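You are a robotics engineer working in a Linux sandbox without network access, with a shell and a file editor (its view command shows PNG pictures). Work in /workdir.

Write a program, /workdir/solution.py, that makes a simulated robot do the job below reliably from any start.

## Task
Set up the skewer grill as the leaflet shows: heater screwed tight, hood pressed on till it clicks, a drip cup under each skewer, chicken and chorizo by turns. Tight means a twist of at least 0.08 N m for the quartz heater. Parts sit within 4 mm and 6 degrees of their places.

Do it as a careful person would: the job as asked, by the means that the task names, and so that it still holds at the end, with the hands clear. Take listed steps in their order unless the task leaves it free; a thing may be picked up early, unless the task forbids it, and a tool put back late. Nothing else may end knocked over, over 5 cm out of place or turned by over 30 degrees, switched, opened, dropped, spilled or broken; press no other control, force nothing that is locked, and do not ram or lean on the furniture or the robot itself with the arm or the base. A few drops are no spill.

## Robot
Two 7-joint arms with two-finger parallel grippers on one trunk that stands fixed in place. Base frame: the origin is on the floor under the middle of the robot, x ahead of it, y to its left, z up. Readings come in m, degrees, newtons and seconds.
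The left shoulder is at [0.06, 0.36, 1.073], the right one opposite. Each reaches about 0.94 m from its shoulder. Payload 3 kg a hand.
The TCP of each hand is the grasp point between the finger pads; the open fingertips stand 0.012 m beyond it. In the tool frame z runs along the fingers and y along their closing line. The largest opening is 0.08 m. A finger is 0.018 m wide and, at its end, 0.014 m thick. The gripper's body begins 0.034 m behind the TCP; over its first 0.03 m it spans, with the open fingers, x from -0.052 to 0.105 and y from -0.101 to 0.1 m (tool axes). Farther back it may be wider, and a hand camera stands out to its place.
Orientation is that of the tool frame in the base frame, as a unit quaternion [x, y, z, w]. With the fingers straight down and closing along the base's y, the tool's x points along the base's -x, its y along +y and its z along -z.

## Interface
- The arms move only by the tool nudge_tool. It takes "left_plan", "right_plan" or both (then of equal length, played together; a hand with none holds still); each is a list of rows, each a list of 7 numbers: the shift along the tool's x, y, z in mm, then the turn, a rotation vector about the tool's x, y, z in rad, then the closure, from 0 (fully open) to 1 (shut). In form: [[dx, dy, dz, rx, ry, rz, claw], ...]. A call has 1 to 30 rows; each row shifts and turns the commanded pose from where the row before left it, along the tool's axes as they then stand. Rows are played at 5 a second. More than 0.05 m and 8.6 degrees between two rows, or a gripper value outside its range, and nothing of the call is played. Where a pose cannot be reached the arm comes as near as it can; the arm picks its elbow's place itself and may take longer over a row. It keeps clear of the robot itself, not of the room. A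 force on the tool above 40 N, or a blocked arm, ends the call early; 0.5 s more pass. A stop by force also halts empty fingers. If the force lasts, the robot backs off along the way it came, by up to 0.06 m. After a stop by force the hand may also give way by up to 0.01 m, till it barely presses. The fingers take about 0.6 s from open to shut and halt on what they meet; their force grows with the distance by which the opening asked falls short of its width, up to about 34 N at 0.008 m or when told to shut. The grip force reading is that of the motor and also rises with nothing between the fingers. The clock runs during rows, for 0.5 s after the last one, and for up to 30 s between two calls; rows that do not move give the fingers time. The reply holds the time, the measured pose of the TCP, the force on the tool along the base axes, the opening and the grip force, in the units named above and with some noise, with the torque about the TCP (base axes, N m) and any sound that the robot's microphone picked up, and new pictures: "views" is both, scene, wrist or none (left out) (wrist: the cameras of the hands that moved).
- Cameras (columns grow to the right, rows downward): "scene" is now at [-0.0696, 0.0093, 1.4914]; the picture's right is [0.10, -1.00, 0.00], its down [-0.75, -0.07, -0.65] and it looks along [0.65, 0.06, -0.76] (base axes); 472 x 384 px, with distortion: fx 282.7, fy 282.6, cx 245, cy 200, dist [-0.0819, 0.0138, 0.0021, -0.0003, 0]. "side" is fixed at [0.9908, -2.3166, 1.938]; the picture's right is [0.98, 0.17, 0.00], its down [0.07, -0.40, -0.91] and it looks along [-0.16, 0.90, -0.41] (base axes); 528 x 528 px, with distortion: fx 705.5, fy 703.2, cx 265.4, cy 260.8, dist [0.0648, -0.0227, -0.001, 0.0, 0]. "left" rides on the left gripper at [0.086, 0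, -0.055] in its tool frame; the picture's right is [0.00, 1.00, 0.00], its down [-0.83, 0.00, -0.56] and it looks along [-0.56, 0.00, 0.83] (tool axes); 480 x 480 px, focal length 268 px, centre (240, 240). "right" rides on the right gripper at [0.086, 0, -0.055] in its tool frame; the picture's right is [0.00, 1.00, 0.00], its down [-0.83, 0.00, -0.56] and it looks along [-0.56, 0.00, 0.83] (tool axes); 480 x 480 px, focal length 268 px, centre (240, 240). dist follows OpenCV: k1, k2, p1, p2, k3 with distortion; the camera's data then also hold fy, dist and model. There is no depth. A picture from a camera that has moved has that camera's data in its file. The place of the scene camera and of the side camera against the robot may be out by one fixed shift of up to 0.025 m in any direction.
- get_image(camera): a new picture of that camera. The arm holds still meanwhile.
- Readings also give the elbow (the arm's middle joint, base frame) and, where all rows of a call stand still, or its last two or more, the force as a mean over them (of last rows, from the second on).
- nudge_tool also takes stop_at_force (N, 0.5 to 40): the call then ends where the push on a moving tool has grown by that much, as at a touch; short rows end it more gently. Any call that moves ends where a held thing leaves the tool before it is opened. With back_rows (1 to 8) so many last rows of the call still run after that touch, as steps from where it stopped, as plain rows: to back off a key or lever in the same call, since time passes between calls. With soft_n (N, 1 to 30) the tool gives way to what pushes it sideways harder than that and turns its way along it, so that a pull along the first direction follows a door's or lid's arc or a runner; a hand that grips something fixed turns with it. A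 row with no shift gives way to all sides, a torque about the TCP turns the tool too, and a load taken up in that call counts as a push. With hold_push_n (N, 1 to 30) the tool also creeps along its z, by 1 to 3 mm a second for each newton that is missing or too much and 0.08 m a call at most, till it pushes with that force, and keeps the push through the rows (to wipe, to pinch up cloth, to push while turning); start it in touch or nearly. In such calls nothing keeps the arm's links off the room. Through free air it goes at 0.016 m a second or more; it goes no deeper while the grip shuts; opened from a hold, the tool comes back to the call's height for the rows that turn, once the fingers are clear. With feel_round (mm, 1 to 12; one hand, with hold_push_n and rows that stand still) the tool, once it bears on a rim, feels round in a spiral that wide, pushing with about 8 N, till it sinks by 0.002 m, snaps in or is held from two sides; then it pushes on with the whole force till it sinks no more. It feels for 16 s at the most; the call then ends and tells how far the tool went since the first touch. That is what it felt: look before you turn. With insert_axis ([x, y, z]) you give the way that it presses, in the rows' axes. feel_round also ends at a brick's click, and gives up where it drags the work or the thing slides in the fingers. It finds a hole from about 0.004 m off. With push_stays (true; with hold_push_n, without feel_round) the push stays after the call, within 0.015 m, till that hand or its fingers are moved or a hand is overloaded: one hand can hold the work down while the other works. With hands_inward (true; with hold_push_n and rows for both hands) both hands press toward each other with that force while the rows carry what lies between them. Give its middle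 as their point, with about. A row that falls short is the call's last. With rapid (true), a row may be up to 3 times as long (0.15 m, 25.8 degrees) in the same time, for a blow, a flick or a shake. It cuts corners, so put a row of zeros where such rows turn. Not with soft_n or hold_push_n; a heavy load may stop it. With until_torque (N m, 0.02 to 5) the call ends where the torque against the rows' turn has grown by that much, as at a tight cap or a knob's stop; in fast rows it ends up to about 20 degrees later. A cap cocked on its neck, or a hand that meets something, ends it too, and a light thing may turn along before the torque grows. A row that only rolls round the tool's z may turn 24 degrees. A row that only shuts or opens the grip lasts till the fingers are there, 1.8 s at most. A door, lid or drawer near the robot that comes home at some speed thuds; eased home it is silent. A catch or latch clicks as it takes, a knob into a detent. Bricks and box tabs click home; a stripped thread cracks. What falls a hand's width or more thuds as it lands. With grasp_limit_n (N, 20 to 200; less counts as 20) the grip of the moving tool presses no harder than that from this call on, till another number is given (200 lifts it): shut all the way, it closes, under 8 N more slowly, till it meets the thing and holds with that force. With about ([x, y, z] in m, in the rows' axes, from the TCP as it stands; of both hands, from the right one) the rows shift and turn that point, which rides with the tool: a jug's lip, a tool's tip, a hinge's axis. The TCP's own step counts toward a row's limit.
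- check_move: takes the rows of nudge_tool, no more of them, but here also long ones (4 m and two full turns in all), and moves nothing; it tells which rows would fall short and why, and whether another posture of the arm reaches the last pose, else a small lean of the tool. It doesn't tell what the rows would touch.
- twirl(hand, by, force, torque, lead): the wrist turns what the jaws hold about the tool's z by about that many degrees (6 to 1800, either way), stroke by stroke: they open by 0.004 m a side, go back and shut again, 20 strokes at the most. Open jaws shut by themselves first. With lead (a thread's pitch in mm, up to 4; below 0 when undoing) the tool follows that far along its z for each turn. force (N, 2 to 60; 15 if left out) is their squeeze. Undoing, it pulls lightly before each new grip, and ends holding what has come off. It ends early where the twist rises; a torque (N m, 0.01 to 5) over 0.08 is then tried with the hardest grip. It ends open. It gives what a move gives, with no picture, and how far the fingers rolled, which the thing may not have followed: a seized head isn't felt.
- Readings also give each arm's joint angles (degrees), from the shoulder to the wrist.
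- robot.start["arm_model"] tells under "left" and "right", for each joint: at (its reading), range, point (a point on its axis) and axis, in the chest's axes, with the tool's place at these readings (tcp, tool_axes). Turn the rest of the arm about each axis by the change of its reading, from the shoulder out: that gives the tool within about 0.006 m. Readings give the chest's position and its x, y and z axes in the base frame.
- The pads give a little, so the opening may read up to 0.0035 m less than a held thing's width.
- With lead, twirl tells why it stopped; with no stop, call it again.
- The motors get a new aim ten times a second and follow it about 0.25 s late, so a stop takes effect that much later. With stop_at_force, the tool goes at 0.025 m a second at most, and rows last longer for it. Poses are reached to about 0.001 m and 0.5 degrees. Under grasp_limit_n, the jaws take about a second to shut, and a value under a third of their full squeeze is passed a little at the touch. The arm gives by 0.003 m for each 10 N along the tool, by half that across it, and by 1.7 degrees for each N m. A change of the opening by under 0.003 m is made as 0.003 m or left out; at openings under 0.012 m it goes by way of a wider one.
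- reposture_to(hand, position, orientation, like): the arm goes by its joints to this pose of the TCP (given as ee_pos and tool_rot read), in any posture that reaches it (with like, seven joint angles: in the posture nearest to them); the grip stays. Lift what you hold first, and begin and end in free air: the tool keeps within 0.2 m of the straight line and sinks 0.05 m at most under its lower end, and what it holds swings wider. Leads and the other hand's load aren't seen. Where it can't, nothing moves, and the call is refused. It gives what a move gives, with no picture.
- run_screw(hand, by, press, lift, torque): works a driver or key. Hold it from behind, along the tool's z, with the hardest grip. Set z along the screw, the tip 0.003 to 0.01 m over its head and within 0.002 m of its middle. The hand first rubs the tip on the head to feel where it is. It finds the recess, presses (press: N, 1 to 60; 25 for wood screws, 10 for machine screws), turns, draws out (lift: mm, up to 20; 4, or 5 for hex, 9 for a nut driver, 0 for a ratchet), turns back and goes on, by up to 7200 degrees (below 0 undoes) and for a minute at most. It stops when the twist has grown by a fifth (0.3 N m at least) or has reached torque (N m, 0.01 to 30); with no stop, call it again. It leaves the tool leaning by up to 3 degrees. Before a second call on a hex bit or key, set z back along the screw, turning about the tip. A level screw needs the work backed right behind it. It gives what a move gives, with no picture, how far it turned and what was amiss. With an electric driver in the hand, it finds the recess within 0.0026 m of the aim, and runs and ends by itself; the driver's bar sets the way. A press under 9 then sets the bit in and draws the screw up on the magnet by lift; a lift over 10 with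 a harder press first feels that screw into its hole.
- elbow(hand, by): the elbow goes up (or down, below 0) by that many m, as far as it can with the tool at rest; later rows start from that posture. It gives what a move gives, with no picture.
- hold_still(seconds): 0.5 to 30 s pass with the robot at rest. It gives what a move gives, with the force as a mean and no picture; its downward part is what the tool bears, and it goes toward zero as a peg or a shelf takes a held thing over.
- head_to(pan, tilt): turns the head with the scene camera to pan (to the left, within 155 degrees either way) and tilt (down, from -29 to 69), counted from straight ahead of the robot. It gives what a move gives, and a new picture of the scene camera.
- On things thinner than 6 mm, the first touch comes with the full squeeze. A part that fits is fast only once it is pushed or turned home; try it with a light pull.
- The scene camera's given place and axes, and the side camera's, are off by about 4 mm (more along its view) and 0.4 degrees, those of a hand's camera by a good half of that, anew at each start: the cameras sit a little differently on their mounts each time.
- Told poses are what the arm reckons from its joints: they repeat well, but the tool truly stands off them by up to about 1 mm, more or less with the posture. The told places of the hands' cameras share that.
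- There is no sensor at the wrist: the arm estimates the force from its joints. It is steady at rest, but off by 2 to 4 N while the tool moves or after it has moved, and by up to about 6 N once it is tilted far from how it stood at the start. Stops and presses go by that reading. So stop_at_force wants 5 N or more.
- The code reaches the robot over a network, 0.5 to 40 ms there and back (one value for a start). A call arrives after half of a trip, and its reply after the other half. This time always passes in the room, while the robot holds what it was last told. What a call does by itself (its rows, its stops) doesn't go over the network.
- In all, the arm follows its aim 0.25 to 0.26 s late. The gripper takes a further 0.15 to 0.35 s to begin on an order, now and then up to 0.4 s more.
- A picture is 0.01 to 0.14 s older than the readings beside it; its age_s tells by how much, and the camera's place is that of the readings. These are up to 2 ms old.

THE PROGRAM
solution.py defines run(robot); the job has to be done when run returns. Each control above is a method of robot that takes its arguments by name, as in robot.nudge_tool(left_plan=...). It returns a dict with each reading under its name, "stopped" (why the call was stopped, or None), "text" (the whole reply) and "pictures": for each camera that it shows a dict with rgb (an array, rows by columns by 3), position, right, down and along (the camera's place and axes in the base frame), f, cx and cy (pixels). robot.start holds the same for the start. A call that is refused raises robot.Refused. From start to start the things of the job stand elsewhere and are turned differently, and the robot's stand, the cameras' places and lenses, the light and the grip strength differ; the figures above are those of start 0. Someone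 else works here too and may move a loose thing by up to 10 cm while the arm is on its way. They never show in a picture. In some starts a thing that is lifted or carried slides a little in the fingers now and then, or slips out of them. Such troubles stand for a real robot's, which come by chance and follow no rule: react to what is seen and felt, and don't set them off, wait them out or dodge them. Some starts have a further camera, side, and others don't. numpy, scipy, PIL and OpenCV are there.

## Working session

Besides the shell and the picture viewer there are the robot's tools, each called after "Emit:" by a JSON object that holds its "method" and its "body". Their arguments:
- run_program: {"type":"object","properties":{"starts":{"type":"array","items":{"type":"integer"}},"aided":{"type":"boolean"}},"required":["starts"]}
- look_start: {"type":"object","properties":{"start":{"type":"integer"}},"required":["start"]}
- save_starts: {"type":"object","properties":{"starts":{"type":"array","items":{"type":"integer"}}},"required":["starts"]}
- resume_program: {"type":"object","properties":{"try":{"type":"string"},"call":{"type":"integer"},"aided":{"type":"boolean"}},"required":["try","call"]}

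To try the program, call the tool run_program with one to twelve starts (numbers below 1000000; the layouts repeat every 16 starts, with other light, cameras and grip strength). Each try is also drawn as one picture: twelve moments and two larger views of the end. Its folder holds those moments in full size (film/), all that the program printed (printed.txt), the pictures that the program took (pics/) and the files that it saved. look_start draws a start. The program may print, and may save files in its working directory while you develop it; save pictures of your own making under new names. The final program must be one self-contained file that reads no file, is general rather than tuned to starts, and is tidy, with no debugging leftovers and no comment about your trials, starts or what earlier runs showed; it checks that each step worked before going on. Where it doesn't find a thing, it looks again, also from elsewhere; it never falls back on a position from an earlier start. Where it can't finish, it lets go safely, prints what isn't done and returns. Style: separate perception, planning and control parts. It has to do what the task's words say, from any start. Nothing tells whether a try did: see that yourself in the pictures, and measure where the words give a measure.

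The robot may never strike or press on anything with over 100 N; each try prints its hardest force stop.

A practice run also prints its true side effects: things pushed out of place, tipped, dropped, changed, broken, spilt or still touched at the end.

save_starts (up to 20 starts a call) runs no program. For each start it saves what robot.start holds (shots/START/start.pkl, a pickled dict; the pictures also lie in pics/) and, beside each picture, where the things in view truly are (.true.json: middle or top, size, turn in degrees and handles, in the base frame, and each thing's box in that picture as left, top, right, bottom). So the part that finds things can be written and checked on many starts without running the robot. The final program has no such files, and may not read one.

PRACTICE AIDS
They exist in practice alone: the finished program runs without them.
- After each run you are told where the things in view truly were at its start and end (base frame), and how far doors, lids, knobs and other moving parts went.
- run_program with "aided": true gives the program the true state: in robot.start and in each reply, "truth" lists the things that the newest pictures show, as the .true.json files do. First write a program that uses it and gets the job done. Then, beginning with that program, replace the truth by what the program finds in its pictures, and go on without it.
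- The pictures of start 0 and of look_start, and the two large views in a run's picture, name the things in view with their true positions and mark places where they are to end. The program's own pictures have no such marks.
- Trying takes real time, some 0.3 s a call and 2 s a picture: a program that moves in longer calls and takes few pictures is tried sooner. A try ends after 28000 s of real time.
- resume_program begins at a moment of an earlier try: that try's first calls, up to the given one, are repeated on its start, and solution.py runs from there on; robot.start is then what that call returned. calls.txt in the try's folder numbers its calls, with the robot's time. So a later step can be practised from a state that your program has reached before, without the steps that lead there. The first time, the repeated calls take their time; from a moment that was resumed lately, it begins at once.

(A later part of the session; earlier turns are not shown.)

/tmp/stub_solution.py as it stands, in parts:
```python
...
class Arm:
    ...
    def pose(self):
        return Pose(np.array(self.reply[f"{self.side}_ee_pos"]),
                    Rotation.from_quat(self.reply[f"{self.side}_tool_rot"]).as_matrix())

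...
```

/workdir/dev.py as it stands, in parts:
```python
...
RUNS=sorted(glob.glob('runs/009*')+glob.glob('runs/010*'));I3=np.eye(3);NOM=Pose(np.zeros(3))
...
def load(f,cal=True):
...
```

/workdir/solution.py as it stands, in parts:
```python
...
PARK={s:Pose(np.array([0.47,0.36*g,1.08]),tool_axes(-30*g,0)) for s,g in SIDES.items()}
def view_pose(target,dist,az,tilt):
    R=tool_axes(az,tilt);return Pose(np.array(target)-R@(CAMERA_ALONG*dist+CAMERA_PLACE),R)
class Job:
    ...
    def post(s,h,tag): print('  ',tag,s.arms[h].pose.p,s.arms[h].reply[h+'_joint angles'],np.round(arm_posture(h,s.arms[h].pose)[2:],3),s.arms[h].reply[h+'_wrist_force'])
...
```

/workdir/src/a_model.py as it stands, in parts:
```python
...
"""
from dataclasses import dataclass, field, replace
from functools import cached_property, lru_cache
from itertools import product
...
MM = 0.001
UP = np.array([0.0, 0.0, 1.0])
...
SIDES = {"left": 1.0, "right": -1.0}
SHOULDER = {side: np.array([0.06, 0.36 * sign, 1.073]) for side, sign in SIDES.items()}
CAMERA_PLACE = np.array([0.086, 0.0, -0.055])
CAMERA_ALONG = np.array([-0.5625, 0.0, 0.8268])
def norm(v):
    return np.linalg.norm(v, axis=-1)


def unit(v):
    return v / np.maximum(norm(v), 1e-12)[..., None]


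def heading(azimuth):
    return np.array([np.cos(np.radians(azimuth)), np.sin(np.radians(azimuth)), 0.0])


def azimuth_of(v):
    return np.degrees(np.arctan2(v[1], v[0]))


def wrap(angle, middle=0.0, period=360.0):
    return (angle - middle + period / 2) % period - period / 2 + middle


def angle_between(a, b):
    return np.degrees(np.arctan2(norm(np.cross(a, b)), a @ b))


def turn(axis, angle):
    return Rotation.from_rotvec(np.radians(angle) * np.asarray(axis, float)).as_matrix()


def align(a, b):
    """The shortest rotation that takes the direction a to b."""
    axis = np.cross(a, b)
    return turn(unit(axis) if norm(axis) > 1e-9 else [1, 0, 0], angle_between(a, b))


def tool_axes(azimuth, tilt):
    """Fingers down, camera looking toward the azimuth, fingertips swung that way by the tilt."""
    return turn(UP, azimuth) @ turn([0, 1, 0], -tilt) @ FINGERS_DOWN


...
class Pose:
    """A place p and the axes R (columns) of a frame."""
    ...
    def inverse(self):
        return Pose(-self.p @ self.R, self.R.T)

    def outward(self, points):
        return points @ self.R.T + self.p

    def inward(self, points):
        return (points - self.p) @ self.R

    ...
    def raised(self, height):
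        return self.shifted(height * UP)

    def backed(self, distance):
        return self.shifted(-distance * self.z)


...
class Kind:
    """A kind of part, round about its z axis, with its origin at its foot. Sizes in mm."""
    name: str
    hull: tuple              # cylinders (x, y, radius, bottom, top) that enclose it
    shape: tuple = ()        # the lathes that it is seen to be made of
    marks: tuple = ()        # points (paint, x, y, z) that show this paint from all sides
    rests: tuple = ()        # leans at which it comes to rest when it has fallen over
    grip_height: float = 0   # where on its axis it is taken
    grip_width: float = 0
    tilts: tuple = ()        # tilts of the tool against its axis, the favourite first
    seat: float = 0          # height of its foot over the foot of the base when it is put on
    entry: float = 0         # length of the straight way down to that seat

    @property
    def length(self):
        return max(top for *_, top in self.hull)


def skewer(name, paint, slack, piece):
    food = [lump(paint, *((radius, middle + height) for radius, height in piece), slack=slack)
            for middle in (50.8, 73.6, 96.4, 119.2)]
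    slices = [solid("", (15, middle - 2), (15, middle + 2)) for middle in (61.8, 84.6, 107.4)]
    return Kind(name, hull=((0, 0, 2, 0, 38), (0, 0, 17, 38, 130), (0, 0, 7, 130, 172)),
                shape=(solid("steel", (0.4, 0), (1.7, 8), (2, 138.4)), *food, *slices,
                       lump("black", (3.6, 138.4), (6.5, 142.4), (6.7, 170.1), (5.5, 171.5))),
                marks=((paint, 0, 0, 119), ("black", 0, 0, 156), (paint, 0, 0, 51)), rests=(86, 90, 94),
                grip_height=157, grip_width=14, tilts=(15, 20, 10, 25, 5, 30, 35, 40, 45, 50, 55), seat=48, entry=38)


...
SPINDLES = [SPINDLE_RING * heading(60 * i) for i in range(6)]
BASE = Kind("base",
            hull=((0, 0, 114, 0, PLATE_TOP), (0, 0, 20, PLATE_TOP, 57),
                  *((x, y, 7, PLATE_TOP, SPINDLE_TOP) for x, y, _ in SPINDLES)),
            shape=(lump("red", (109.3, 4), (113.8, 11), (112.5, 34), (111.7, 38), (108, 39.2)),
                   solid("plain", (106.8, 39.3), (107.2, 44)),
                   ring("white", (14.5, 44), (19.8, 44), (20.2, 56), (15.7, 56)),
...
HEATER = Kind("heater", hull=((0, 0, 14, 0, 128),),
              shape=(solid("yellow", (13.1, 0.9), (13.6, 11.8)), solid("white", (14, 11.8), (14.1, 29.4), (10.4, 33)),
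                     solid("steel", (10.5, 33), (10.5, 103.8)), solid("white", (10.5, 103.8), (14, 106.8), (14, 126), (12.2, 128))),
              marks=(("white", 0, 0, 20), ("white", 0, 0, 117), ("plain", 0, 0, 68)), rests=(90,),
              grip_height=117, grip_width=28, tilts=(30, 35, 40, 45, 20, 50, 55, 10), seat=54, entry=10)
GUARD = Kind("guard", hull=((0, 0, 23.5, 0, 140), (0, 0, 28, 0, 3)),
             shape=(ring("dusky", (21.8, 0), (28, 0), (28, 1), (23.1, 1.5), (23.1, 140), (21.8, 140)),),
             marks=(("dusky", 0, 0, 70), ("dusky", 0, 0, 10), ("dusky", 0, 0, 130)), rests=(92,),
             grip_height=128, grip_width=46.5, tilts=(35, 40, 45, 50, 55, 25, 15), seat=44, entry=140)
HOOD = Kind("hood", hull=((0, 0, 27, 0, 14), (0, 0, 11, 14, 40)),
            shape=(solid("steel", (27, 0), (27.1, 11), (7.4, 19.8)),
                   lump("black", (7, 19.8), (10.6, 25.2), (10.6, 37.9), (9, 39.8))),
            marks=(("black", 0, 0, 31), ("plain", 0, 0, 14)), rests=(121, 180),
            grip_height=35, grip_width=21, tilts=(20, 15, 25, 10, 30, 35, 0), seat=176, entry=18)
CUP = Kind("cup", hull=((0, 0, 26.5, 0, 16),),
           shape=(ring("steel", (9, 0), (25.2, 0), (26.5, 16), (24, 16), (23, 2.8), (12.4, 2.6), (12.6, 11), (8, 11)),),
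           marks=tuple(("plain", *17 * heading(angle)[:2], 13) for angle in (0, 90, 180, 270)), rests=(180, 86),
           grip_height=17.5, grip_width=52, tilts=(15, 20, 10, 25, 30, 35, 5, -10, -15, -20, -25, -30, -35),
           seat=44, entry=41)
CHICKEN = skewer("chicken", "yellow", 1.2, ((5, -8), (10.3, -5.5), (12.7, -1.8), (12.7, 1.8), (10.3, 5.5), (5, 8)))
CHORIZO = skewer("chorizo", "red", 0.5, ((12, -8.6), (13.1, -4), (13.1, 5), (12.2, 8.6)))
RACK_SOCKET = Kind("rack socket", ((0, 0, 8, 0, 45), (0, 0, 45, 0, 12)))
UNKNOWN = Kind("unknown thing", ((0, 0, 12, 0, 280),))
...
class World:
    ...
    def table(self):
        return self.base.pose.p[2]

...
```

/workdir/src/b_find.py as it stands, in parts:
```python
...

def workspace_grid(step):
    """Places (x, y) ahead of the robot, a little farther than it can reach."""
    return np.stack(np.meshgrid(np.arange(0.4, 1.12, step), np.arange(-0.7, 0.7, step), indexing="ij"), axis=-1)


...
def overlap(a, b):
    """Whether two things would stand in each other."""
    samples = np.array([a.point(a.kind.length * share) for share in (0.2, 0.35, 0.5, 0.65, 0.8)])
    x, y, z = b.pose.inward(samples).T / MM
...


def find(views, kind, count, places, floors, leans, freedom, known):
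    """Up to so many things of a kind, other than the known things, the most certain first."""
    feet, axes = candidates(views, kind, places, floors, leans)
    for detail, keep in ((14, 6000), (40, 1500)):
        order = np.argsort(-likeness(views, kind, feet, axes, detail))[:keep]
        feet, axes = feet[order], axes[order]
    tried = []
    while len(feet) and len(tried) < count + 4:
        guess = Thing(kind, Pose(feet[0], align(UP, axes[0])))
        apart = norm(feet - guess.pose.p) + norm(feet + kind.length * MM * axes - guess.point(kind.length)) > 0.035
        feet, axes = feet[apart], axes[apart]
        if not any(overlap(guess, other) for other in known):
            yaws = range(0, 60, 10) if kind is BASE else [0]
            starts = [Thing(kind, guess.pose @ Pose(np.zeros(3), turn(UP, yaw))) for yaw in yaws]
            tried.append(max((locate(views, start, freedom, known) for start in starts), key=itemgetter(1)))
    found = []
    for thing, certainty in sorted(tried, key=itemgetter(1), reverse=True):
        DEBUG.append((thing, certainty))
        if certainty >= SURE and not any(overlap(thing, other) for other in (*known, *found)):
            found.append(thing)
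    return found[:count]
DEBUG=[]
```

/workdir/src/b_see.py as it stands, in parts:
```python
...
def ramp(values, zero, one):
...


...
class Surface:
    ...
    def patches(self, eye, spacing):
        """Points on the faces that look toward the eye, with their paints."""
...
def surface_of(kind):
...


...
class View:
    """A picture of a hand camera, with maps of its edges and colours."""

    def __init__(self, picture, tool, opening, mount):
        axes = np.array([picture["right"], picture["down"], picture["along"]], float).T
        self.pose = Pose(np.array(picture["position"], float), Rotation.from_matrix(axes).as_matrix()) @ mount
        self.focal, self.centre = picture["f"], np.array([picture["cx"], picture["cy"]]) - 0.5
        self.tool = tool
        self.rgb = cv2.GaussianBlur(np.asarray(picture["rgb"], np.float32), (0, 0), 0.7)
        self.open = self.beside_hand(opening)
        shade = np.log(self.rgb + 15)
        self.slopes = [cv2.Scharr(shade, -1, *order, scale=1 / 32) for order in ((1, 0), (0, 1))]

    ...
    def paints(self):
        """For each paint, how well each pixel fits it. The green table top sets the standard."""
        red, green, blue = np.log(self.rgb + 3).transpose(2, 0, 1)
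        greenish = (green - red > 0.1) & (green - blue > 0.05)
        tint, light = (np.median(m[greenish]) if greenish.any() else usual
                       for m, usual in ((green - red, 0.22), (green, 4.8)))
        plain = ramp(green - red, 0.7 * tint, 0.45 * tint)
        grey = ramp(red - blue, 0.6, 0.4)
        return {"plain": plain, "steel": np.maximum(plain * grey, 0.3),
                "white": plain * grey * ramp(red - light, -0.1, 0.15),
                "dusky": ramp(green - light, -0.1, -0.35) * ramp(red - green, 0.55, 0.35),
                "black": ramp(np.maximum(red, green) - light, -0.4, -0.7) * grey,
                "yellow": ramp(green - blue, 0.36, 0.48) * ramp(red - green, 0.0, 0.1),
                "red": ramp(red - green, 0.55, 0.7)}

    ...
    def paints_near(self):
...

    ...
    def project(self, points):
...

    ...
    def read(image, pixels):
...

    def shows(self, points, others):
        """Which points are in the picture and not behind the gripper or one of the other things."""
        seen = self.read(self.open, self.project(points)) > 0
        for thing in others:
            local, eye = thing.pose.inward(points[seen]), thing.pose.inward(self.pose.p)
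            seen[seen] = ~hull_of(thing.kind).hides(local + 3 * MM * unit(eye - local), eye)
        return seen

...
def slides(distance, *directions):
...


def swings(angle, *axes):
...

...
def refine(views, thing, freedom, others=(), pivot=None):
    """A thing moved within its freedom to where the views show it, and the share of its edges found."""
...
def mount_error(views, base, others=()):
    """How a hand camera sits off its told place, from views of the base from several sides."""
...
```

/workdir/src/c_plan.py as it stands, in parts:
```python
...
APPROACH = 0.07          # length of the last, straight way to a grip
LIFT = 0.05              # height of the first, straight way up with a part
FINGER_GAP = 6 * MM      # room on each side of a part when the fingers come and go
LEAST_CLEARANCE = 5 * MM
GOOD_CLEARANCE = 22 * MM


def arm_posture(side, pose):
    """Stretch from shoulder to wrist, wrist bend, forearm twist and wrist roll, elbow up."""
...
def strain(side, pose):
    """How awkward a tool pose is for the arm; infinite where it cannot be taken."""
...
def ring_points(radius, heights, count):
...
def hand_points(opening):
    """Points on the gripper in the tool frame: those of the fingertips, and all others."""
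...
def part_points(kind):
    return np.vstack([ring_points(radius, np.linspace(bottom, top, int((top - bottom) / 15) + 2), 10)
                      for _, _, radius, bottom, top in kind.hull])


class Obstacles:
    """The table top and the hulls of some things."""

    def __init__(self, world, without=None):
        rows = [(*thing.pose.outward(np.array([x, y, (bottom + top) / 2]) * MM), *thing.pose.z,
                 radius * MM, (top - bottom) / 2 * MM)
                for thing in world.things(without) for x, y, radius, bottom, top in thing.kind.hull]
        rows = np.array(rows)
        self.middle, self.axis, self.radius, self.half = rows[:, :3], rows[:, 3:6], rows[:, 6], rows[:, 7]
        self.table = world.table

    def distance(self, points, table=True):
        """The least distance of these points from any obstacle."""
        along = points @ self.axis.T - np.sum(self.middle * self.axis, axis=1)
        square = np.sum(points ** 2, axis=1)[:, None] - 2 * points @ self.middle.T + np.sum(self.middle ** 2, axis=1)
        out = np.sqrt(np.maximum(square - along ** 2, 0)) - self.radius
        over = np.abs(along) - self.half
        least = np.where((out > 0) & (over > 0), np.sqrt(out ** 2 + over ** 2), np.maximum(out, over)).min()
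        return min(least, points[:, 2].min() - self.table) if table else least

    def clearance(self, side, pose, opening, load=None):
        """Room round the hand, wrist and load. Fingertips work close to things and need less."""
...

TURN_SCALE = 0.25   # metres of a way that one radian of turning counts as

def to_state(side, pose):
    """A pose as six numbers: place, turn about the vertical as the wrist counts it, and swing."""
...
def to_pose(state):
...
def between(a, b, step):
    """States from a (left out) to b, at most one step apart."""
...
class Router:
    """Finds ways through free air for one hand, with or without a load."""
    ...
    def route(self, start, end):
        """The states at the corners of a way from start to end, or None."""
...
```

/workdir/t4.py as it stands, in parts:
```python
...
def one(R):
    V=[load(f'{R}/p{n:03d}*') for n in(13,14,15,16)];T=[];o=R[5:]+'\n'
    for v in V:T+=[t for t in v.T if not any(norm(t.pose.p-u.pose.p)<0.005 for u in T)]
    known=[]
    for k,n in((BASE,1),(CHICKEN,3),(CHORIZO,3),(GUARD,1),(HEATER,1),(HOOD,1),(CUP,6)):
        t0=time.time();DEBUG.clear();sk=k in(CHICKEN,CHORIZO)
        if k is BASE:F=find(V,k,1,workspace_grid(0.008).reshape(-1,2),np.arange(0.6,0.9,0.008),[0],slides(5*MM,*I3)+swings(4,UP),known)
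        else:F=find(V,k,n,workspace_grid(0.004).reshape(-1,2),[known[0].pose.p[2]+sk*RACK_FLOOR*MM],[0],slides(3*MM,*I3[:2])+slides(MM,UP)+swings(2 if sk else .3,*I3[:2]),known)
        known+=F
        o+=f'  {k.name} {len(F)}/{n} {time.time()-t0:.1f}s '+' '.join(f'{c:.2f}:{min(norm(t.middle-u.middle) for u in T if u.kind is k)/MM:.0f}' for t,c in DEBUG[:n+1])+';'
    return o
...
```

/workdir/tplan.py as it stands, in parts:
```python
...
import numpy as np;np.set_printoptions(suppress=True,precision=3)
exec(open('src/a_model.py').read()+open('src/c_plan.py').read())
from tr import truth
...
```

```bash
cd /workdir && grep -B6 -A2 -E 'hit (True (1[0-9]|2[0-9])|False -5)' runs/010*/printed.txt | cut -c1-220; grep -h -E '^(heater|guard|hood|cup|chi|cho)' runs/010_start{1,3,4}/printed.txt | cut -c1-150
```

```text
runs/010_start10/printed.txt-   result [-1.3 -4.   0. ] 3
runs/010_start10/printed.txt-chorizo on spindle 2  0.1 right Grip(azimuth=16, tilt=15, short=np.float64(0.0)) 8 0.0 754.1
runs/010_start10/printed.txt-   grasp [ 0.8264 -0.3192  0.9104] [-141.1, -56.6, 128.4, 80.7, 57.0, 53.6, -41.3] [  0.631  39.297   3.764 -15.752] [1.0, -1.3, 2.9]
runs/010_start10/printed.txt-   width 0.0139 39.1
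runs/010_start10/printed.txt-   inhand [ 1.1 -0.1 -0.2] 1 
runs/010_start10/printed.txt-   put [ 0.7843 -0.0829  0.9574] [-120.3, -56.6, 123.1, 77.9, 50.8, 56.2, -9.6] [ 0.642 44.846 -3.178 15.548] [1.5, -1.9, 0.9]
runs/010_start10/printed.txt:   hit True 12.7
runs/010_start10/printed.txt-   result [ 2.9 -0.3  0. ] 2
runs/010_start10/printed.txt-chorizo on spindle 6  0.0 right Grip(azimuth=8, tilt=15, short=np.float64(0.0)) 24 0.0 789.9
--
runs/010_start3/printed.txt-   result [-0.1  0.2  0. ] 0
runs/010_start3/printed.txt-cup on spindle 1  3.0 right Grip(azimuth=328, tilt=20, short=np.float64(0.0)) 88 0.0 363.7
runs/010_start3/printed.txt-   grasp [0.6523 0.1324 0.7578] [-100.6, -87.9, 113.6, 63.8, 59.5, 58.1, 58.3] [  0.675  46.641 -19.091  83.606] [-0.3, -0.2, 0.9]
runs/010_start3/printed.txt-   width 0.0498 32.1
runs/010_start3/printed.txt-   inhand [0.  0.9 0.1] 0 
runs/010_start3/printed.txt-   put [ 0.7114 -0.1219  0.831 ] [-125.7, -53.7, 133.1, 93.4, 69.7, 58.9, -110.6] [  0.585  37.597  19.032 -80.235] [-0.6, -0.6, 1.1]
runs/010_start3/printed.txt:   hit True 29.4
runs/010_start3/printed.txt-   result [-0.9  0.1  0. ] 0
runs/010_start3/printed.txt-cup on spindle 4  1.4 left Grip(azimuth=0, tilt=25, short=np.float64(0.0)) 296 0.0 416.6
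--
runs/010_start5/printed.txt-   NEW {'name': 'drip cup', 'centre': [0.817, 0.383, 0.748], 'size': [0.053, 0.05, 0.016], 'yaw': -80.0, 'tilt': 0, 'foot_top_z': [0.74, 0.756]} from [0.741 0.33  0.74 ]
runs/010_start5/printed.txt-cup on spindle 1  17.0 left Grip(azimuth=48, tilt=-35, short=np.float64(-0.008)) 208 0.0 442.9
runs/010_start5/printed.txt-   grasp [0.7226 0.2353 0.7575] [-149.1, -73.6, 132.4, 65.2, 69.8, 93.1, 26.0] [  0.671  74.271 -26.494  48.559] [0.3, -1.4, -1.3]
runs/010_start5/printed.txt-   width 0.0495 36.6
runs/010_start5/printed.txt-   inhand [-0.4 -0.2 -0.1] 1 
runs/010_start5/printed.txt-   put [ 0.7168 -0.1288  0.8303] [-112.4, -76.2, 131.1, 57.3, 16.2, 48.5, -107.4] [  0.694  53.703  33.496 -93.926] [-0.4, 2.0, -1.9]
runs/010_start5/printed.txt:   hit True 28.9
runs/010_start5/printed.txt-   result [-1.7 -0.6  0. ] 0
runs/010_start5/printed.txt-cup on spindle 4  1.4 left Grip(azimuth=0, tilt=20, short=np.float64(0.0)) 288 0.0 511.6
--
runs/010_start6/printed.txt-   result [ 1.3 -0.4  0. ] 0
runs/010_start6/printed.txt-cup on spindle 5  1.2 left Grip(azimuth=0, tilt=20, short=np.float64(0.0)) 336 0.0 538.8
runs/010_start6/printed.txt-   grasp [0.8289 0.1341 0.7583] [-5.7, 71.2, 33.9, 66.7, -58.9, 38.1, 46.1] [ 0.667 26.57   5.958 20.832] [-1.3, -1.7, 1.4]
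runs/010_start6/printed.txt-   width 0.0512 44.7
runs/010_start6/printed.txt-   inhand [ 0.8 -0.3 -0.1] 0 
runs/010_start6/printed.txt-   put [ 0.609  -0.008   0.8265] [-7.8, 46.0, 41.8, 109.5, -70.4, 28.4, 57.5] [ 0.515 10.032  3.615 13.073] [1.2, -1.6, 1.1]
runs/010_start6/printed.txt:   hit True 24.1
runs/010_start6/printed.txt-   result [-0.1 -0.1  0. ] 0
runs/010_start6/printed.txt-chicken on spindle 3  0.1 right Grip(azimuth=8, tilt=15, short=np.float64(0.0)) 8 0.0 364.4
heater  1.9 left Grip(azimuth=320, tilt=40, short=np.float64(0.0)) 328 0.0 65.2
guard  0.2 left Grip(azimuth=352, tilt=35, short=np.float64(0.0)) 328 0.0 116.5
hood  0.7 left Grip(azimuth=0, tilt=25, short=np.float64(0.0)) 328 0.0 253.2
cup on spindle 2  3.4 right Grip(azimuth=328, tilt=20, short=np.float64(0.0)) 144 0.0 212.0
cup on spindle 3  3.6 left Grip(azimuth=0, tilt=10, short=np.float64(0.0)) 248 0.008 305.2
cup on spindle 1  3.0 right Grip(azimuth=40, tilt=25, short=np.float64(0.0)) 64 0.0 368.8
cup on spindle 4  1.6 left Grip(azimuth=352, tilt=20, short=np.float64(0.0)) 264 0.0 423.2
cup on spindle 6  1.5 left Grip(azimuth=0, tilt=20, short=np.float64(0.0)) 16 0.0 514.5
cup on spindle 5  1.4 left Grip(azimuth=296, tilt=20, short=np.float64(0.0)) 320 0.0 557.9
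chicken on spindle 3  0.1 right Grip(azimuth=8, tilt=15, short=np.float64(0.0)) 48 0.0 477.7
chicken on spindle 5  0.0 right Grip(azimuth=8, tilt=15, short=np.float64(0.0)) 32 0.0 640.6
chicken on spindle 5  0.0 right Grip(azimuth=8, tilt=15, short=np.float64(0.0)) 32 0.0 677.9
chicken on spindle 1  0.0 right Grip(azimuth=8, tilt=15, short=np.float64(0.0)) 24 0.0 720.1
chorizo on spindle 4  0.2 right Grip(azimuth=8, tilt=15, short=np.float64(0.0)) 352 0.0 752.5
chorizo on spindle 2  0.1 right Grip(azimuth=16, tilt=15, short=np.float64(0.0)) 48 0.0 786.6
chorizo on spindle 6  0.0 right Grip(azimuth=8, tilt=15, short=np.float64(0.0)) 24 0.0 822.1
heater  0.3 left Grip(azimuth=8, tilt=30, short=np.float64(0.0)) 328 0.0 67.1
guard  0.2 left Grip(azimuth=352, tilt=35, short=np.float64(0.0)) 328 0.0 117.5
hood  0.3 left Grip(azimuth=0, tilt=25, short=np.float64(0.0)) 328 0.0 252.7
cup on spindle 2  3.3 right Grip(azimuth=48, tilt=20, short=np.float64(0.0)) 104 0.008 210.5
cup on spindle 3  2.7 left Grip(azimuth=352, tilt=15, short=np.float64(0.0)) 272 0.0 308.2
cup on spindle 1  3.0 right Grip(azimuth=328, tilt=20, short=np.float64(0.0)) 88 0.0 363.7
cup on spindle 4  1.4 left Grip(azimuth=0, tilt=25, short=np.float64(0.0)) 296 0.0 416.6
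cup on spindle 6  1.8 left Grip(azimuth=352, tilt=20, short=np.float64(0.0)) 32 0.0 511.1
cup on spindle 5  1.7 left Grip(azimuth=304, tilt=25, short=np.float64(0.0)) 336 0.008 554.6
chicken on spindle 3  0.1 right Grip(azimuth=8, tilt=15, short=np.float64(0.0)) 16 0.0 472.6
chicken on spindle 3  0.1 right Grip(azimuth=8, tilt=15, short=np.float64(0.0)) 16 0.0 621.2
chicken on spindle 5  0.0 right Grip(azimuth=8, tilt=15, short=np.float64(0.0)) 32 0.0 663.5
chicken on spindle 1  0.0 right Grip(azimuth=8, tilt=15, short=np.float64(0.0)) 24 0.0 699.8
chorizo on spindle 4  0.1 right Grip(azimuth=8, tilt=15, short=np.float64(0.0)) 8 0.0 730.0
chorizo on spindle 2  0.0 right Grip(azimuth=16, tilt=15, short=np.float64(0.0)) 16 0.0 769.2
chorizo on spindle 6  0.0 right Grip(azimuth=8, tilt=15, short=np.float64(0.0)) 24 0.0 805.4
heater  0.0 left Grip(azimuth=344, tilt=30, short=np.float64(0.0)) 328 0.0 65.9
guard  1.7 left Grip(azimuth=352, tilt=50, short=np.float64(0.0)) 328 0.0 113.2
hood  0.5 left Grip(azimuth=0, tilt=30, short=np.float64(0.0)) 328 0.0 251.0
cup on spindle 2  2.9 right Grip(azimuth=56, tilt=15, short=np.float64(0.0)) 96 0.008 207.4
cup on spindle 3  3.5 left Grip(azimuth=0, tilt=25, short=np.float64(0.0)) 264 0.008 302.8
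cup on spindle 1  2.2 right Grip(azimuth=336, tilt=20, short=np.float64(0.0)) 80 0.0 362.1
cup on spindle 1  2.1 right Grip(azimuth=336, tilt=20, short=np.float64(0.0)) 80 0.0 467.2
cup on spindle 4  1.6 left Grip(azimuth=344, tilt=20, short=np.float64(0.0)) 272 0.0 474.9
cup on spindle 6  1.6 left Grip(azimuth=352, tilt=20, short=np.float64(0.0)) 24 0.0 569.2
cup on spindle 5  1.5 left Grip(azimuth=296, tilt=20, short=np.float64(0.0)) 328 0.0 612.8
chicken on spindle 3  0.1 right Grip(azimuth=8, tilt=15, short=np.float64(0.0)) 0 0.0 530.2
chicken on spindle 5  0.0 right Grip(azimuth=8, tilt=15, short=np.float64(0.0)) 32 0.0 700.0
chicken on spindle 1  0.0 right Grip(azimuth=8, tilt=15, short=np.float64(0.0)) 24 0.0 738.3
chorizo on spindle 4  0.1 right Grip(azimuth=8, tilt=15, short=np.float64(0.0)) 0 0.0 769.2
chorizo on spindle 2  0.2 right Grip(azimuth=16, tilt=15, short=np.float64(0.0)) 56 0.0 806.1
chorizo on spindle 6  0.0 right Grip(azimuth=8, tilt=15, short=np.float64(0.0)) 24 0.0 845.1
```

```bash
cd /workdir && python - <<'E'
import re
s=open('src/a_model.py').read()
s=s.replace('''    marks: tuple = ()        # points (paint, x, y, z) that show this paint from all sides
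    rests: tuple = ()        # leans at which it comes to rest when it has fallen over
    grip_height: float = 0   # where on its axis it is taken
    grip_width: float = 0
    tilts: tuple = ()        # tilts of the tool against its axis, the favourite first
    seat: float = 0          # height of its foot over the foot of the base when it is put on
    entry: float = 0         # length of the straight way down to that seat
''','''    marks: tuple = ()        # points (paint, x, y, z) that show this paint from all sides
    count: int = 1           # how many of them the grill has
    rests: tuple = ()        # leans at which it comes to rest when it has fallen over
    holds: tuple = ()        # heights and widths at which it can be taken; it is put on by the first
    tilts: tuple = ()        # tilts of the tool against its axis, the favourite first
    seat: float = 0          # height of its foot over the foot of the base when it is put on
    entry: float = 0         # length of the straight way down to that seat
    sink: float = 0          # how much deeper it goes when it is fastened
''')
s=s.replace('''(paint, 0, 0, 51)), rests=(86, 90, 94),
                grip_height=157, grip_width=14, tilts=''','''(paint, 0, 0, 51)), count=3, rests=(90, 86, 94),
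                holds=((157, 14),), tilts=''')
s=s.replace("grip_height=117, grip_width=28, tilts=(30, 35, 40, 45, 20, 50, 55, 10), seat=54, entry=10)","holds=((117, 28), (21, 28)), tilts=(30, 35, 40, 45, 20, 50, 55, 10), seat=54, entry=10, sink=10)")
s=s.replace("grip_height=128, grip_width=46.5,","holds=((128, 46.5), (70, 46.5), (20, 46.5)),")
s=s.replace("grip_height=35, grip_width=21, tilts=(20, 15, 25, 10, 30, 35, 0), seat=176, entry=18)","holds=((35, 21), (6, 54)), tilts=(20, 15, 25, 10, 30, 35, 0), seat=178, entry=16, sink=2)")
s=s.replace('''for angle in (0, 90, 180, 270)), rests=(180, 86),
           grip_height=17.5, grip_width=52, tilts=(15, 20, 10, 25, 30, 35, 5, -10, -15, -20, -25, -30, -35),
           seat=44, entry=41)''','''for angle in (0, 90, 180, 270)),
           count=6, rests=(180, 86), holds=((17.5, 52), (8, 52)),
           tilts=(15, 20, 10, 25, 30, 35, 5, -10, -15, -20, -25, -30, -35), seat=44, entry=41)''')
i=s.index('RACK_SOCKET =')
s=s[:i]+'''SKEWERS = (CHORIZO, CHICKEN)
PARTS = (*SKEWERS, GUARD, HEATER, CUP, HOOD)
RACK_SOCKET = Kind("rack socket", ((0, 0, 8, 0, 45), (0, 0, 45, 0, 12)))
RACK_FLOOR = 14.0   # height of the tip of a skewer that stands in the rack
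POST = Kind("edge of something that is no part of the grill", ((0, 0, 12, 0, 280),))


@lru_cache(maxsize=None)
def hand_kind(opening):
    """A gripper in its tool frame, for an opening in mm."""
    return Kind("hand", ((0, 0, 60, -260, -110), (94, 0, 20, -82, -48), (-40, 0, 20, -80, -44),
                         *((0, y, 24, -125, -34) for y in (-80, -40, 0, 40, 80)),
                         *((0, side * (opening / 2 + 9), 13, -34, 12) for side in (-1, 1))))


@dataclass(eq=False)
class Thing:
    kind: Kind
    pose: Pose

    def point(self, height):
        """The point of its axis at this height (mm) over its foot."""
        return self.pose.p + height * MM * self.pose.z

    def shifted(self, shift):
        return Thing(self.kind, self.pose.shifted(shift))

    @property
    def middle(self):
        return self.point(self.kind.length / 2)

    @property
    def lean(self):
        return angle_between(self.pose.z, UP)

    def sits_at(self, seat):
        offset = (self.middle - seat.middle) / MM
        return norm(offset[:2]) < 4 and -self.kind.sink - 3 < offset[2] < 3 and self.lean < 6


@dataclass(frozen=True)
class Slot:
    """A place on the grill: in its middle, or on one of the six spindles."""
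    kind: Kind
    spindle: int = -1

    def __str__(self):
        return self.kind.name + (f" on spindle {self.spindle + 1}" if self.spindle >= 0 else "")


# The order of the leaflet. The spindles that lie away from the label are served first.
SLOTS = (Slot(HEATER), Slot(GUARD), Slot(HOOD), *(Slot(CUP, i) for i in (1, 2, 0, 3, 5, 4)),
         *(Slot(CHICKEN, i) for i in (2, 4, 0)), *(Slot(CHORIZO, i) for i in (3, 1, 5)))


class World:
    """What is believed about the table."""

    def __init__(self):
        self.base = None
        self.table = 0.0     # height of its top
        self.filled = []     # slots that hold their parts
        self.loose = []      # parts that are not on the grill yet
        self.sockets = []    # those of the skewer rack
        self.posts = []      # these stand for the leaflet, the walls and whatever else bounds the table
        self.bare = []       # spots where the bare table top was seen

    def seat(self, slot):
        """The part of a slot as it stands once it is put on."""
        place = SPINDLES[slot.spindle] if slot.spindle >= 0 else np.zeros(3)
        return Thing(slot.kind, Pose(self.base.pose.outward((place + slot.kind.seat * UP) * MM)))

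    def open_slots(self, kind):
        return [slot for slot in SLOTS if slot.kind is kind and slot not in self.filled]

    def spare(self, kind):
        return [thing for thing in self.loose if thing.kind is kind]

    def missing(self, kind):
        return len(self.open_slots(kind)) - len(self.spare(kind))

    def add(self, thing):
        """Notes a part that was seen: in its slot if it sits in one, else as loose."""
        slots = [slot for slot in self.open_slots(thing.kind) if thing.sits_at(self.seat(slot))]
        if slots:
            self.filled += slots
        else:
            self.loose.append(thing)

    def parts(self, without=None):
        everything = [self.base, *self.loose, *map(self.seat, self.filled)]
        return [thing for thing in everything if thing and thing is not without]
'''
open('src/a_model.py','w').write(s)

s=open('src/b_see.py').read()
s=s.replace('''    def __init__(self, picture, tool, opening, mount):
''','''    def __init__(self, picture, tool, opening, mount, blockers=()):
''').replace('''        self.tool = tool
''','''        self.tool, self.blockers = tool, blockers
''').replace('''        for thing in others:
            local, eye =''','''        for thing in (*self.blockers, *others):
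            local, eye =''').replace('''not behind the gripper or one''','''not behind a gripper or one''')
s=s.replace('''"yellow": ramp(green - blue, 0.36, 0.48) * ramp(red - green, 0.0, 0.1),''','''"yellow": ramp(green - blue, 0.36, 0.48) * ramp(red - green, 0.0, 0.1) * ramp(red - green, 0.8, 0.65),''')
open('src/b_see.py','w').write(s)
E
cat > t.py <<'E'
from dev import *
# per-paint fits of true things in survey views
import collections
A=collections.defaultdict(list)
for R in RUNS:
    V=[load(f'{R}/p{n:03d}*') for n in(13,14,15,16)];T=[]
    for v in V:T+=[t for t in v.T if not any(norm(t.pose.p-u.pose.p)<0.005 for u in T)]
    for t in T:
      for k in ([t.kind]+[x for x in SKEWERS if t.kind in SKEWERS and x is not t.kind]+([HOOD] if t.kind is CUP else [CUP] if t.kind is HOOD else [])):
        oth=[o for o in T if o is not t]
        f,s=refine(V,Thing(k,t.pose),slides(3*MM,*I3[:2])+slides(MM,UP)+swings(2 if k in SKEWERS else .3,*I3[:2]),oth,t.middle)
        P=[];F=[]
        for v in V:
            p,pa=surface_of(k).patches(f.pose.inward(v.pose.p),4*MM);p=f.pose.outward(p);se=v.shows(p,oth)
            P+=list(pa[se]);F+=[v.read(v.paints[n],x) for n,x in zip(pa[se],v.project(p[se]))]
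        P=np.array(P);F=np.array(F)
        A[t.kind.name,k.name,'support'].append(s)
        for n in set(P):A[t.kind.name,k.name,n].append(F[P==n].mean())
for k in sorted(A):print(k,np.percentile(A[k],[0,5,50,95,100]))
E
time python t.py
```

```text
('base', 'base', np.str_('plain')) [1. 1. 1. 1. 1.]
('base', 'base', np.str_('red')) [0.49 0.5  0.59 0.66 0.7 ]
('base', 'base', np.str_('steel')) [0.72 0.81 0.91 0.96 0.98]
('base', 'base', 'support') [0.57 0.61 0.67 0.7  0.7 ]
('base', 'base', np.str_('white')) [0.51 0.56 0.66 0.71 0.71]
('chicken', 'chicken', np.str_('black')) [0.72 0.76 0.81 0.86 0.88]
('chicken', 'chicken', np.str_('steel')) [0.5  0.54 0.65 0.77 0.8 ]
('chicken', 'chicken', 'support') [0.37 0.39 0.46 0.49 0.5 ]
('chicken', 'chicken', np.str_('yellow')) [0.5  0.56 0.66 0.78 0.84]
('chicken', 'chorizo', np.str_('black')) [0.7  0.75 0.82 0.87 0.88]
('chicken', 'chorizo', np.str_('red')) [0. 0. 0. 0. 0.]
('chicken', 'chorizo', np.str_('steel')) [0.51 0.55 0.65 0.74 0.77]
('chicken', 'chorizo', 'support') [0.32 0.35 0.39 0.44 0.45]
('chorizo', 'chicken', np.str_('black')) [0.68 0.69 0.82 0.89 0.9 ]
('chorizo', 'chicken', np.str_('steel')) [0.61 0.61 0.73 0.81 0.84]
('chorizo', 'chicken', 'support') [0.39 0.41 0.47 0.53 0.53]
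('chorizo', 'chicken', np.str_('yellow')) [0.   0.01 0.03 0.06 0.07]
('chorizo', 'chorizo', np.str_('black')) [0.67 0.72 0.83 0.88 0.89]
('chorizo', 'chorizo', np.str_('red')) [0.51 0.55 0.64 0.73 0.77]
('chorizo', 'chorizo', np.str_('steel')) [0.47 0.54 0.69 0.78 0.79]
('chorizo', 'chorizo', 'support') [0.45 0.48 0.56 0.64 0.65]
('cup', 'cup', np.str_('steel')) [0.8  0.85 0.93 1.   1.  ]
('cup', 'cup', 'support') [0.51 0.53 0.64 0.74 0.76]
('cup', 'hood', np.str_('black')) [0.11 0.12 0.2  0.31 0.35]
('cup', 'hood', np.str_('steel')) [0.72 0.73 0.82 1.   1.  ]
('cup', 'hood', 'support') [0.46 0.49 0.59 0.68 0.71]
('guard', 'guard', np.str_('dusky')) [0.94 0.94 0.98 0.99 0.99]
('guard', 'guard', 'support') [0.63 0.66 0.71 0.75 0.77]
('heater', 'heater', np.str_('steel')) [0.96 0.98 1.   1.   1.  ]
('heater', 'heater', 'support') [0.5  0.55 0.63 0.71 0.74]
('heater', 'heater', np.str_('white')) [0.75 0.77 0.85 0.91 0.93]
('heater', 'heater', np.str_('yellow')) [0.02 0.04 0.15 0.3  0.36]
('hood', 'cup', np.str_('steel')) [0.74 0.78 0.84 0.89 0.93]
('hood', 'cup', 'support') [0.25 0.26 0.3  0.32 0.32]
('hood', 'hood', np.str_('black')) [0.82 0.83 0.87 0.9  0.9 ]
('hood', 'hood', np.str_('steel')) [0.66 0.68 0.75 0.81 0.84]
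('hood', 'hood', 'support') [0.72 0.74 0.78 0.84 0.85]
real	0m38.991s
user	0m36.286s
sys	0m2.640s
```

```bash
cd /workdir && python - <<'E'
s=open('src/a_model.py').read()
s=s.replace('''    count: int = 1 ''','''    clarity: float = 0.65    # the share of its edges that a picture usually shows
    count: int = 1 ''')
s=s.replace("count=3, rests=(90, 86, 94),\n                holds=((157, 14),), tilts=","clarity=clarity,\n                count=3, rests=(90, 86, 94), holds=((157, 14),),\n                tilts=")
s=s.replace("def skewer(name, paint, slack, piece):","def skewer(name, paint, slack, clarity, piece):")
s=s.replace('skewer("chicken", "yellow", 1.2, ((5, -8)','skewer("chicken", "yellow", 1.2, 0.45,\n                 ((5, -8)').replace('skewer("chorizo", "red", 0.5,','skewer("chorizo", "red", 0.5, 0.55,')
open('src/a_model.py','w').write(s)

s=open('src/b_find.py').read()
i=s.index('def workspace_grid')
s='''

SURE = 0.62   # the certainty from which a thing counts as seen


def paint_fit(views, thing, others):
    """How well the views show the chief paint of a thing, from 0 to 1, and the share of it that is in sight."""
    chief = thing.kind.marks[0][0]
    fits, in_sight = [], 0.0
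    for view in views:
        points, paints = surface_of(thing.kind).patches(thing.pose.inward(view.pose.p), 4 * MM)
        points = thing.pose.outward(points[paints == chief] if chief in paints else points)
        seen = view.shows(points, others)
        in_sight = max(in_sight, seen.sum() / max(len(seen), 1))
        fits += list(view.read(view.paints[chief], view.project(points[seen])))
    return (np.mean(fits) if fits else 1.0), in_sight


def locate(views, thing, freedom, others, pivot=None):
    """A thing moved to where the views show it, and how certain it is that it is there."""
    found, support = refine(views, thing, freedom, others, thing.middle if pivot is None else pivot)
    return found, support / thing.kind.clarity * ramp(paint_fit(views, found, others)[0], 0.1, 0.45)


def freedom_at_rest(thing):
    """The ways in which a thing that stands or lies somewhere may differ from the belief."""
    x, y = np.eye(3)[:2]
    if thing.kind is BASE:
        return slides(3 * MM, x, y) + slides(MM, UP) + swings(2, UP)
    if thing.lean < 8:
        return slides(3 * MM, x, y) + slides(MM, UP) + swings(2 if thing.kind in SKEWERS else 0.5, x, y)
    return slides(3 * MM, x, y) + slides(2 * MM, UP) + swings(300 / max(thing.kind.length, 50), *thing.pose.R.T[:2])


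def track(views, thing, others):
    """The thing where the views show it near its believed place, or None."""
    found, certainty = locate(views, thing, freedom_at_rest(thing), others)
    return found if certainty >= SURE else None


def track_held(views, thing, tool, others):
    """The same for a part in the fingers, which may have slid or swung between the pads."""
    x, y, z = tool.R.T
    freedom = (slides(4 * MM, np.cross(y, thing.pose.z)) + slides(5 * MM, thing.pose.z) + slides(MM, y)
               + swings(4, y) + swings(1, x, z))
    found, certainty = None, SURE
    for slide in (0, -10, -20):
        other, other_certainty = locate(views, thing.shifted(slide * MM * UP), freedom, others, tool.p)
        if other_certainty >= certainty:
            found, certainty = other, 1.04 * other_certainty
    return found


def vanished(view, thing, others):
    """Whether the place of a thing is in plain sight and shows nothing of its paint."""
    fit, in_sight = paint_fit([view], thing, others)
    return in_sight > 0.8 and fit < 0.05


'''+s[i:]
s=s.replace("def find(views, kind, count, places, floors, leans, freedom, known):","def find(views, kind, count, places, floors, leans, known):")
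i=s.index("            yaws = range(0, 60, 10)")
s=s[:i]+'''            yaws = range(0, 60, 10) if kind is BASE else [0]
            starts = [Thing(kind, guess.pose @ Pose(np.zeros(3), turn(UP, yaw))) for yaw in yaws]
            freedom = freedom_at_rest(guess) + (slides(4 * MM, *np.eye(3)) if len(floors) > 1 else [])
            tried.append(max((locate(views, start, freedom, known) for start in starts), key=itemgetter(1)))
    found = []
    for thing, certainty in sorted(tried, key=itemgetter(1), reverse=True):
        if certainty >= SURE and not any(overlap(thing, other) for other in (*known, *found)):
            found.append(thing)
    return found[:count]


def turned_base(base, yaw):
    """The base with its spindles counted from the one that lies nearest to this direction."""
    return Thing(BASE, Pose(base.pose.p, turn(UP, wrap(azimuth_of(base.pose.R[:, 0]), yaw, 60))))


def find_base(views, world):
    """The base at its believed place or wherever else the views show it, or None."""
    places = workspace_grid(0.008).reshape(-1, 2)
    if world.base is None:
        return next(iter(find(views, BASE, 1, places, np.arange(0.6, 0.9, 0.008), [0], [])), None)
    base = track(views, world.base, world.parts(world.base))
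    for moved in [] if base else find(views, BASE, 1, places, [world.table], [0], []):
        base = turned_base(moved, azimuth_of(world.base.pose.R[:, 0]))
    return base


def with_label_in_front(views, base, others):
    """The base turned so that the dark label on its red wall looks along its -y, as in the leaflet."""
    def darkness(turned):
        normals = np.array([heading(angle) for angle in range(-105, -74, 3)] * 3)
        points = turned.pose.outward((114 * normals + np.repeat([17, 22, 27], 11)[:, None] * UP) * MM)
        dark = []
        for view in views:
            facing = np.sum(normals @ turned.pose.R.T * unit(view.pose.p - points), axis=1) > 0.25
            dark += list(1 - view.read(view.paints["red"], view.project(points[facing & view.shows(points, others)])))
        return np.sum(dark) / (len(dark) + 10)

    return max((turned_base(base, yaw) for yaw in range(-90, 270, 60)), key=darkness)


def chart_table(views, world):
    """Spots of bare table top, and posts where the top ends at something that is not known."""
    places = workspace_grid(0.01)
    shape = places.shape[:2]
    points = np.c_[places.reshape(-1, 2), np.full(places[..., 0].size, world.table)]
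    seen, bare = np.zeros((2, len(points)), bool)
    for view in views:
        shown = view.shows(points, world.parts())
        seen |= shown
        bare |= shown & (view.read(view.paints_near["plain"], view.project(points)) < 0.5)
    for socket in world.sockets:
        seen &= norm(points - socket.pose.p) > 0.07
    unknown = ndimage.binary_opening((seen & ~bare).reshape(shape), np.ones((5, 5)))
    away = unit(points * [1, 1, 0])
    before = np.indices(shape).reshape(2, -1) - 2 * away[:, :2].T
    border = unknown.ravel() & ndimage.map_coordinates(bare.reshape(shape), before, order=0)
    posts = []
    for point, direction in zip(points[border], away[border]):
        if all(norm(post.pose.p - point) > 0.02 for post in posts):
            posts.append(Thing(POST, Pose(point, align(UP, unit(UP + 0.2 * direction)))))
    roomy = ndimage.binary_erosion(bare.reshape(shape), np.ones((11, 11)))
    return list(points.reshape(*shape, 3)[::3, ::3][roomy[::3, ::3]]), posts


def take_stock(views, world, thorough):
    """Brings the world up to date with views of the table. True if every part is accounted for."""
    believed, world.loose = world.loose, []
    for thing in believed:
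        seen = track(views, thing, world.parts() + believed[believed.index(thing) + 1:])
        if seen and not any(overlap(seen, other) for other in world.loose):
            world.add(seen)
    places = workspace_grid(0.004).reshape(-1, 2)
    for fallen, kind in product((False, True) if thorough else (False,), PARTS):
        floor = world.table + (RACK_FLOOR * MM if kind in SKEWERS and not fallen else 0)
        if world.missing(kind) > 0:
            world.loose += find(views, kind, world.missing(kind), places, [floor], kind.rests if fallen else [0],
                                world.parts())
    for thing in world.loose:
        foot = np.r_[thing.point(15)[:2], world.table]
        in_rack = thing.kind in SKEWERS and thing.lean < 8 and thing.pose.p[2] < world.table + 2 * RACK_FLOOR * MM
        if in_rack:
            world.sockets = [socket for socket in world.sockets if norm(socket.pose.p - foot) > 0.02]
            world.sockets.append(Thing(RACK_SOCKET, Pose(foot)))
    world.bare, world.posts = chart_table(views, world)
    return all(world.missing(kind) <= 0 for kind in PARTS)
'''
open('src/b_find.py','w').write(s)

s=open('src/c_plan.py').read()
s=s.replace('''    return np.vstack([ring_points(radius, np.linspace(bottom, top, int((top - bottom) / 15) + 2), 10)
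                      for _, _, radius, bottom, top in kind.hull])''','''    return np.vstack([np.zeros(3), *(ring_points(radius, np.linspace(bottom, top, int((top - bottom) / 15) + 2), 10)
                                     for _, _, radius, bottom, top in kind.hull)])''')
s=s.replace('''    def __init__(self, world, without=None):
        rows = [(*thing.pose.outward(np.array([x, y, (bottom + top) / 2]) * MM), *thing.pose.z,
                 radius * MM, (top - bottom) / 2 * MM)
                for thing in world.things(without) for x, y, radius, bottom, top in thing.kind.hull]
        rows = np.array(rows)
        self.middle, self.axis, self.radius, self.half = rows[:, :3], rows[:, 3:6], rows[:, 6], rows[:, 7]
        self.table = world.table

    def distance(self, points, table=True):
        """The least distance of these points from any obstacle."""
        along = points @ self.axis.T - np.sum(self.middle * self.axis, axis=1)
        square = np.sum(points ** 2, axis=1)[:, None] - 2 * points @ self.middle.T + np.sum(self.middle ** 2, axis=1)
        out = np.sqrt(np.maximum(square - along ** 2, 0)) - self.radius
        over = np.abs(along) - self.half
        least = np.where((out > 0) & (over > 0), np.sqrt(out ** 2 + over ** 2), np.maximum(out, over)).min()
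        return min(least, points[:, 2].min() - self.table) if table else least
''','''    def __init__(self, table, things):
        self.table = table
        self.cylinders = np.array([(*thing.pose.outward(np.array([x, y, (bottom + top) / 2]) * MM), *thing.pose.z,
                                    radius * MM, (top - bottom) / 2 * MM)
                                   for thing in things for x, y, radius, bottom, top in thing.kind.hull])

    @classmethod
    def of(cls, world, without=None, hands=()):
        return cls(world.table, [*world.parts(without), *world.sockets, *world.posts, *hands])

    @staticmethod
    def gaps(points, cylinders):
        middle, axis, (radius, half) = cylinders[:, :3], cylinders[:, 3:6], cylinders[:, 6:].T
        along = points @ axis.T - np.sum(middle * axis, axis=1)
        square = np.sum(points ** 2, axis=1)[:, None] - 2 * points @ middle.T + np.sum(middle ** 2, axis=1)
        out, over = np.sqrt(np.maximum(square - along ** 2, 0)) - radius, np.abs(along) - half
        return np.where((out > 0) & (over > 0), np.sqrt(out ** 2 + over ** 2), np.maximum(out, over))

    def distance(self, points, table=True):
        """The least distance of these points from any obstacle, as far as it matters."""
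        centre = points.mean(axis=0, keepdims=True)
        near = self.gaps(centre, self.cylinders)[0] < norm(points - centre).max() + FAR
        least = self.gaps(points, self.cylinders[near]).min(initial=FAR)
        return min(least, points[:, 2].min() - self.table) if table else least
''')
s=s.replace('''LIFT = 0.05              # height of the first, straight way up with a part
''','''HEADROOM = 0.03          # room under a part before it is lowered, in case it has slid in the fingers
''').replace('''GOOD_CLEARANCE = 22 * MM
''','''GOOD_CLEARANCE = 22 * MM
FAR = 0.12               # distance from which a thing is not in the way
''')
a=s.index('@dataclass(frozen=True)\nclass Grip');b=s.index('TURN_SCALE =')
s=s[:a]+'''@dataclass(frozen=True)
class Grip:
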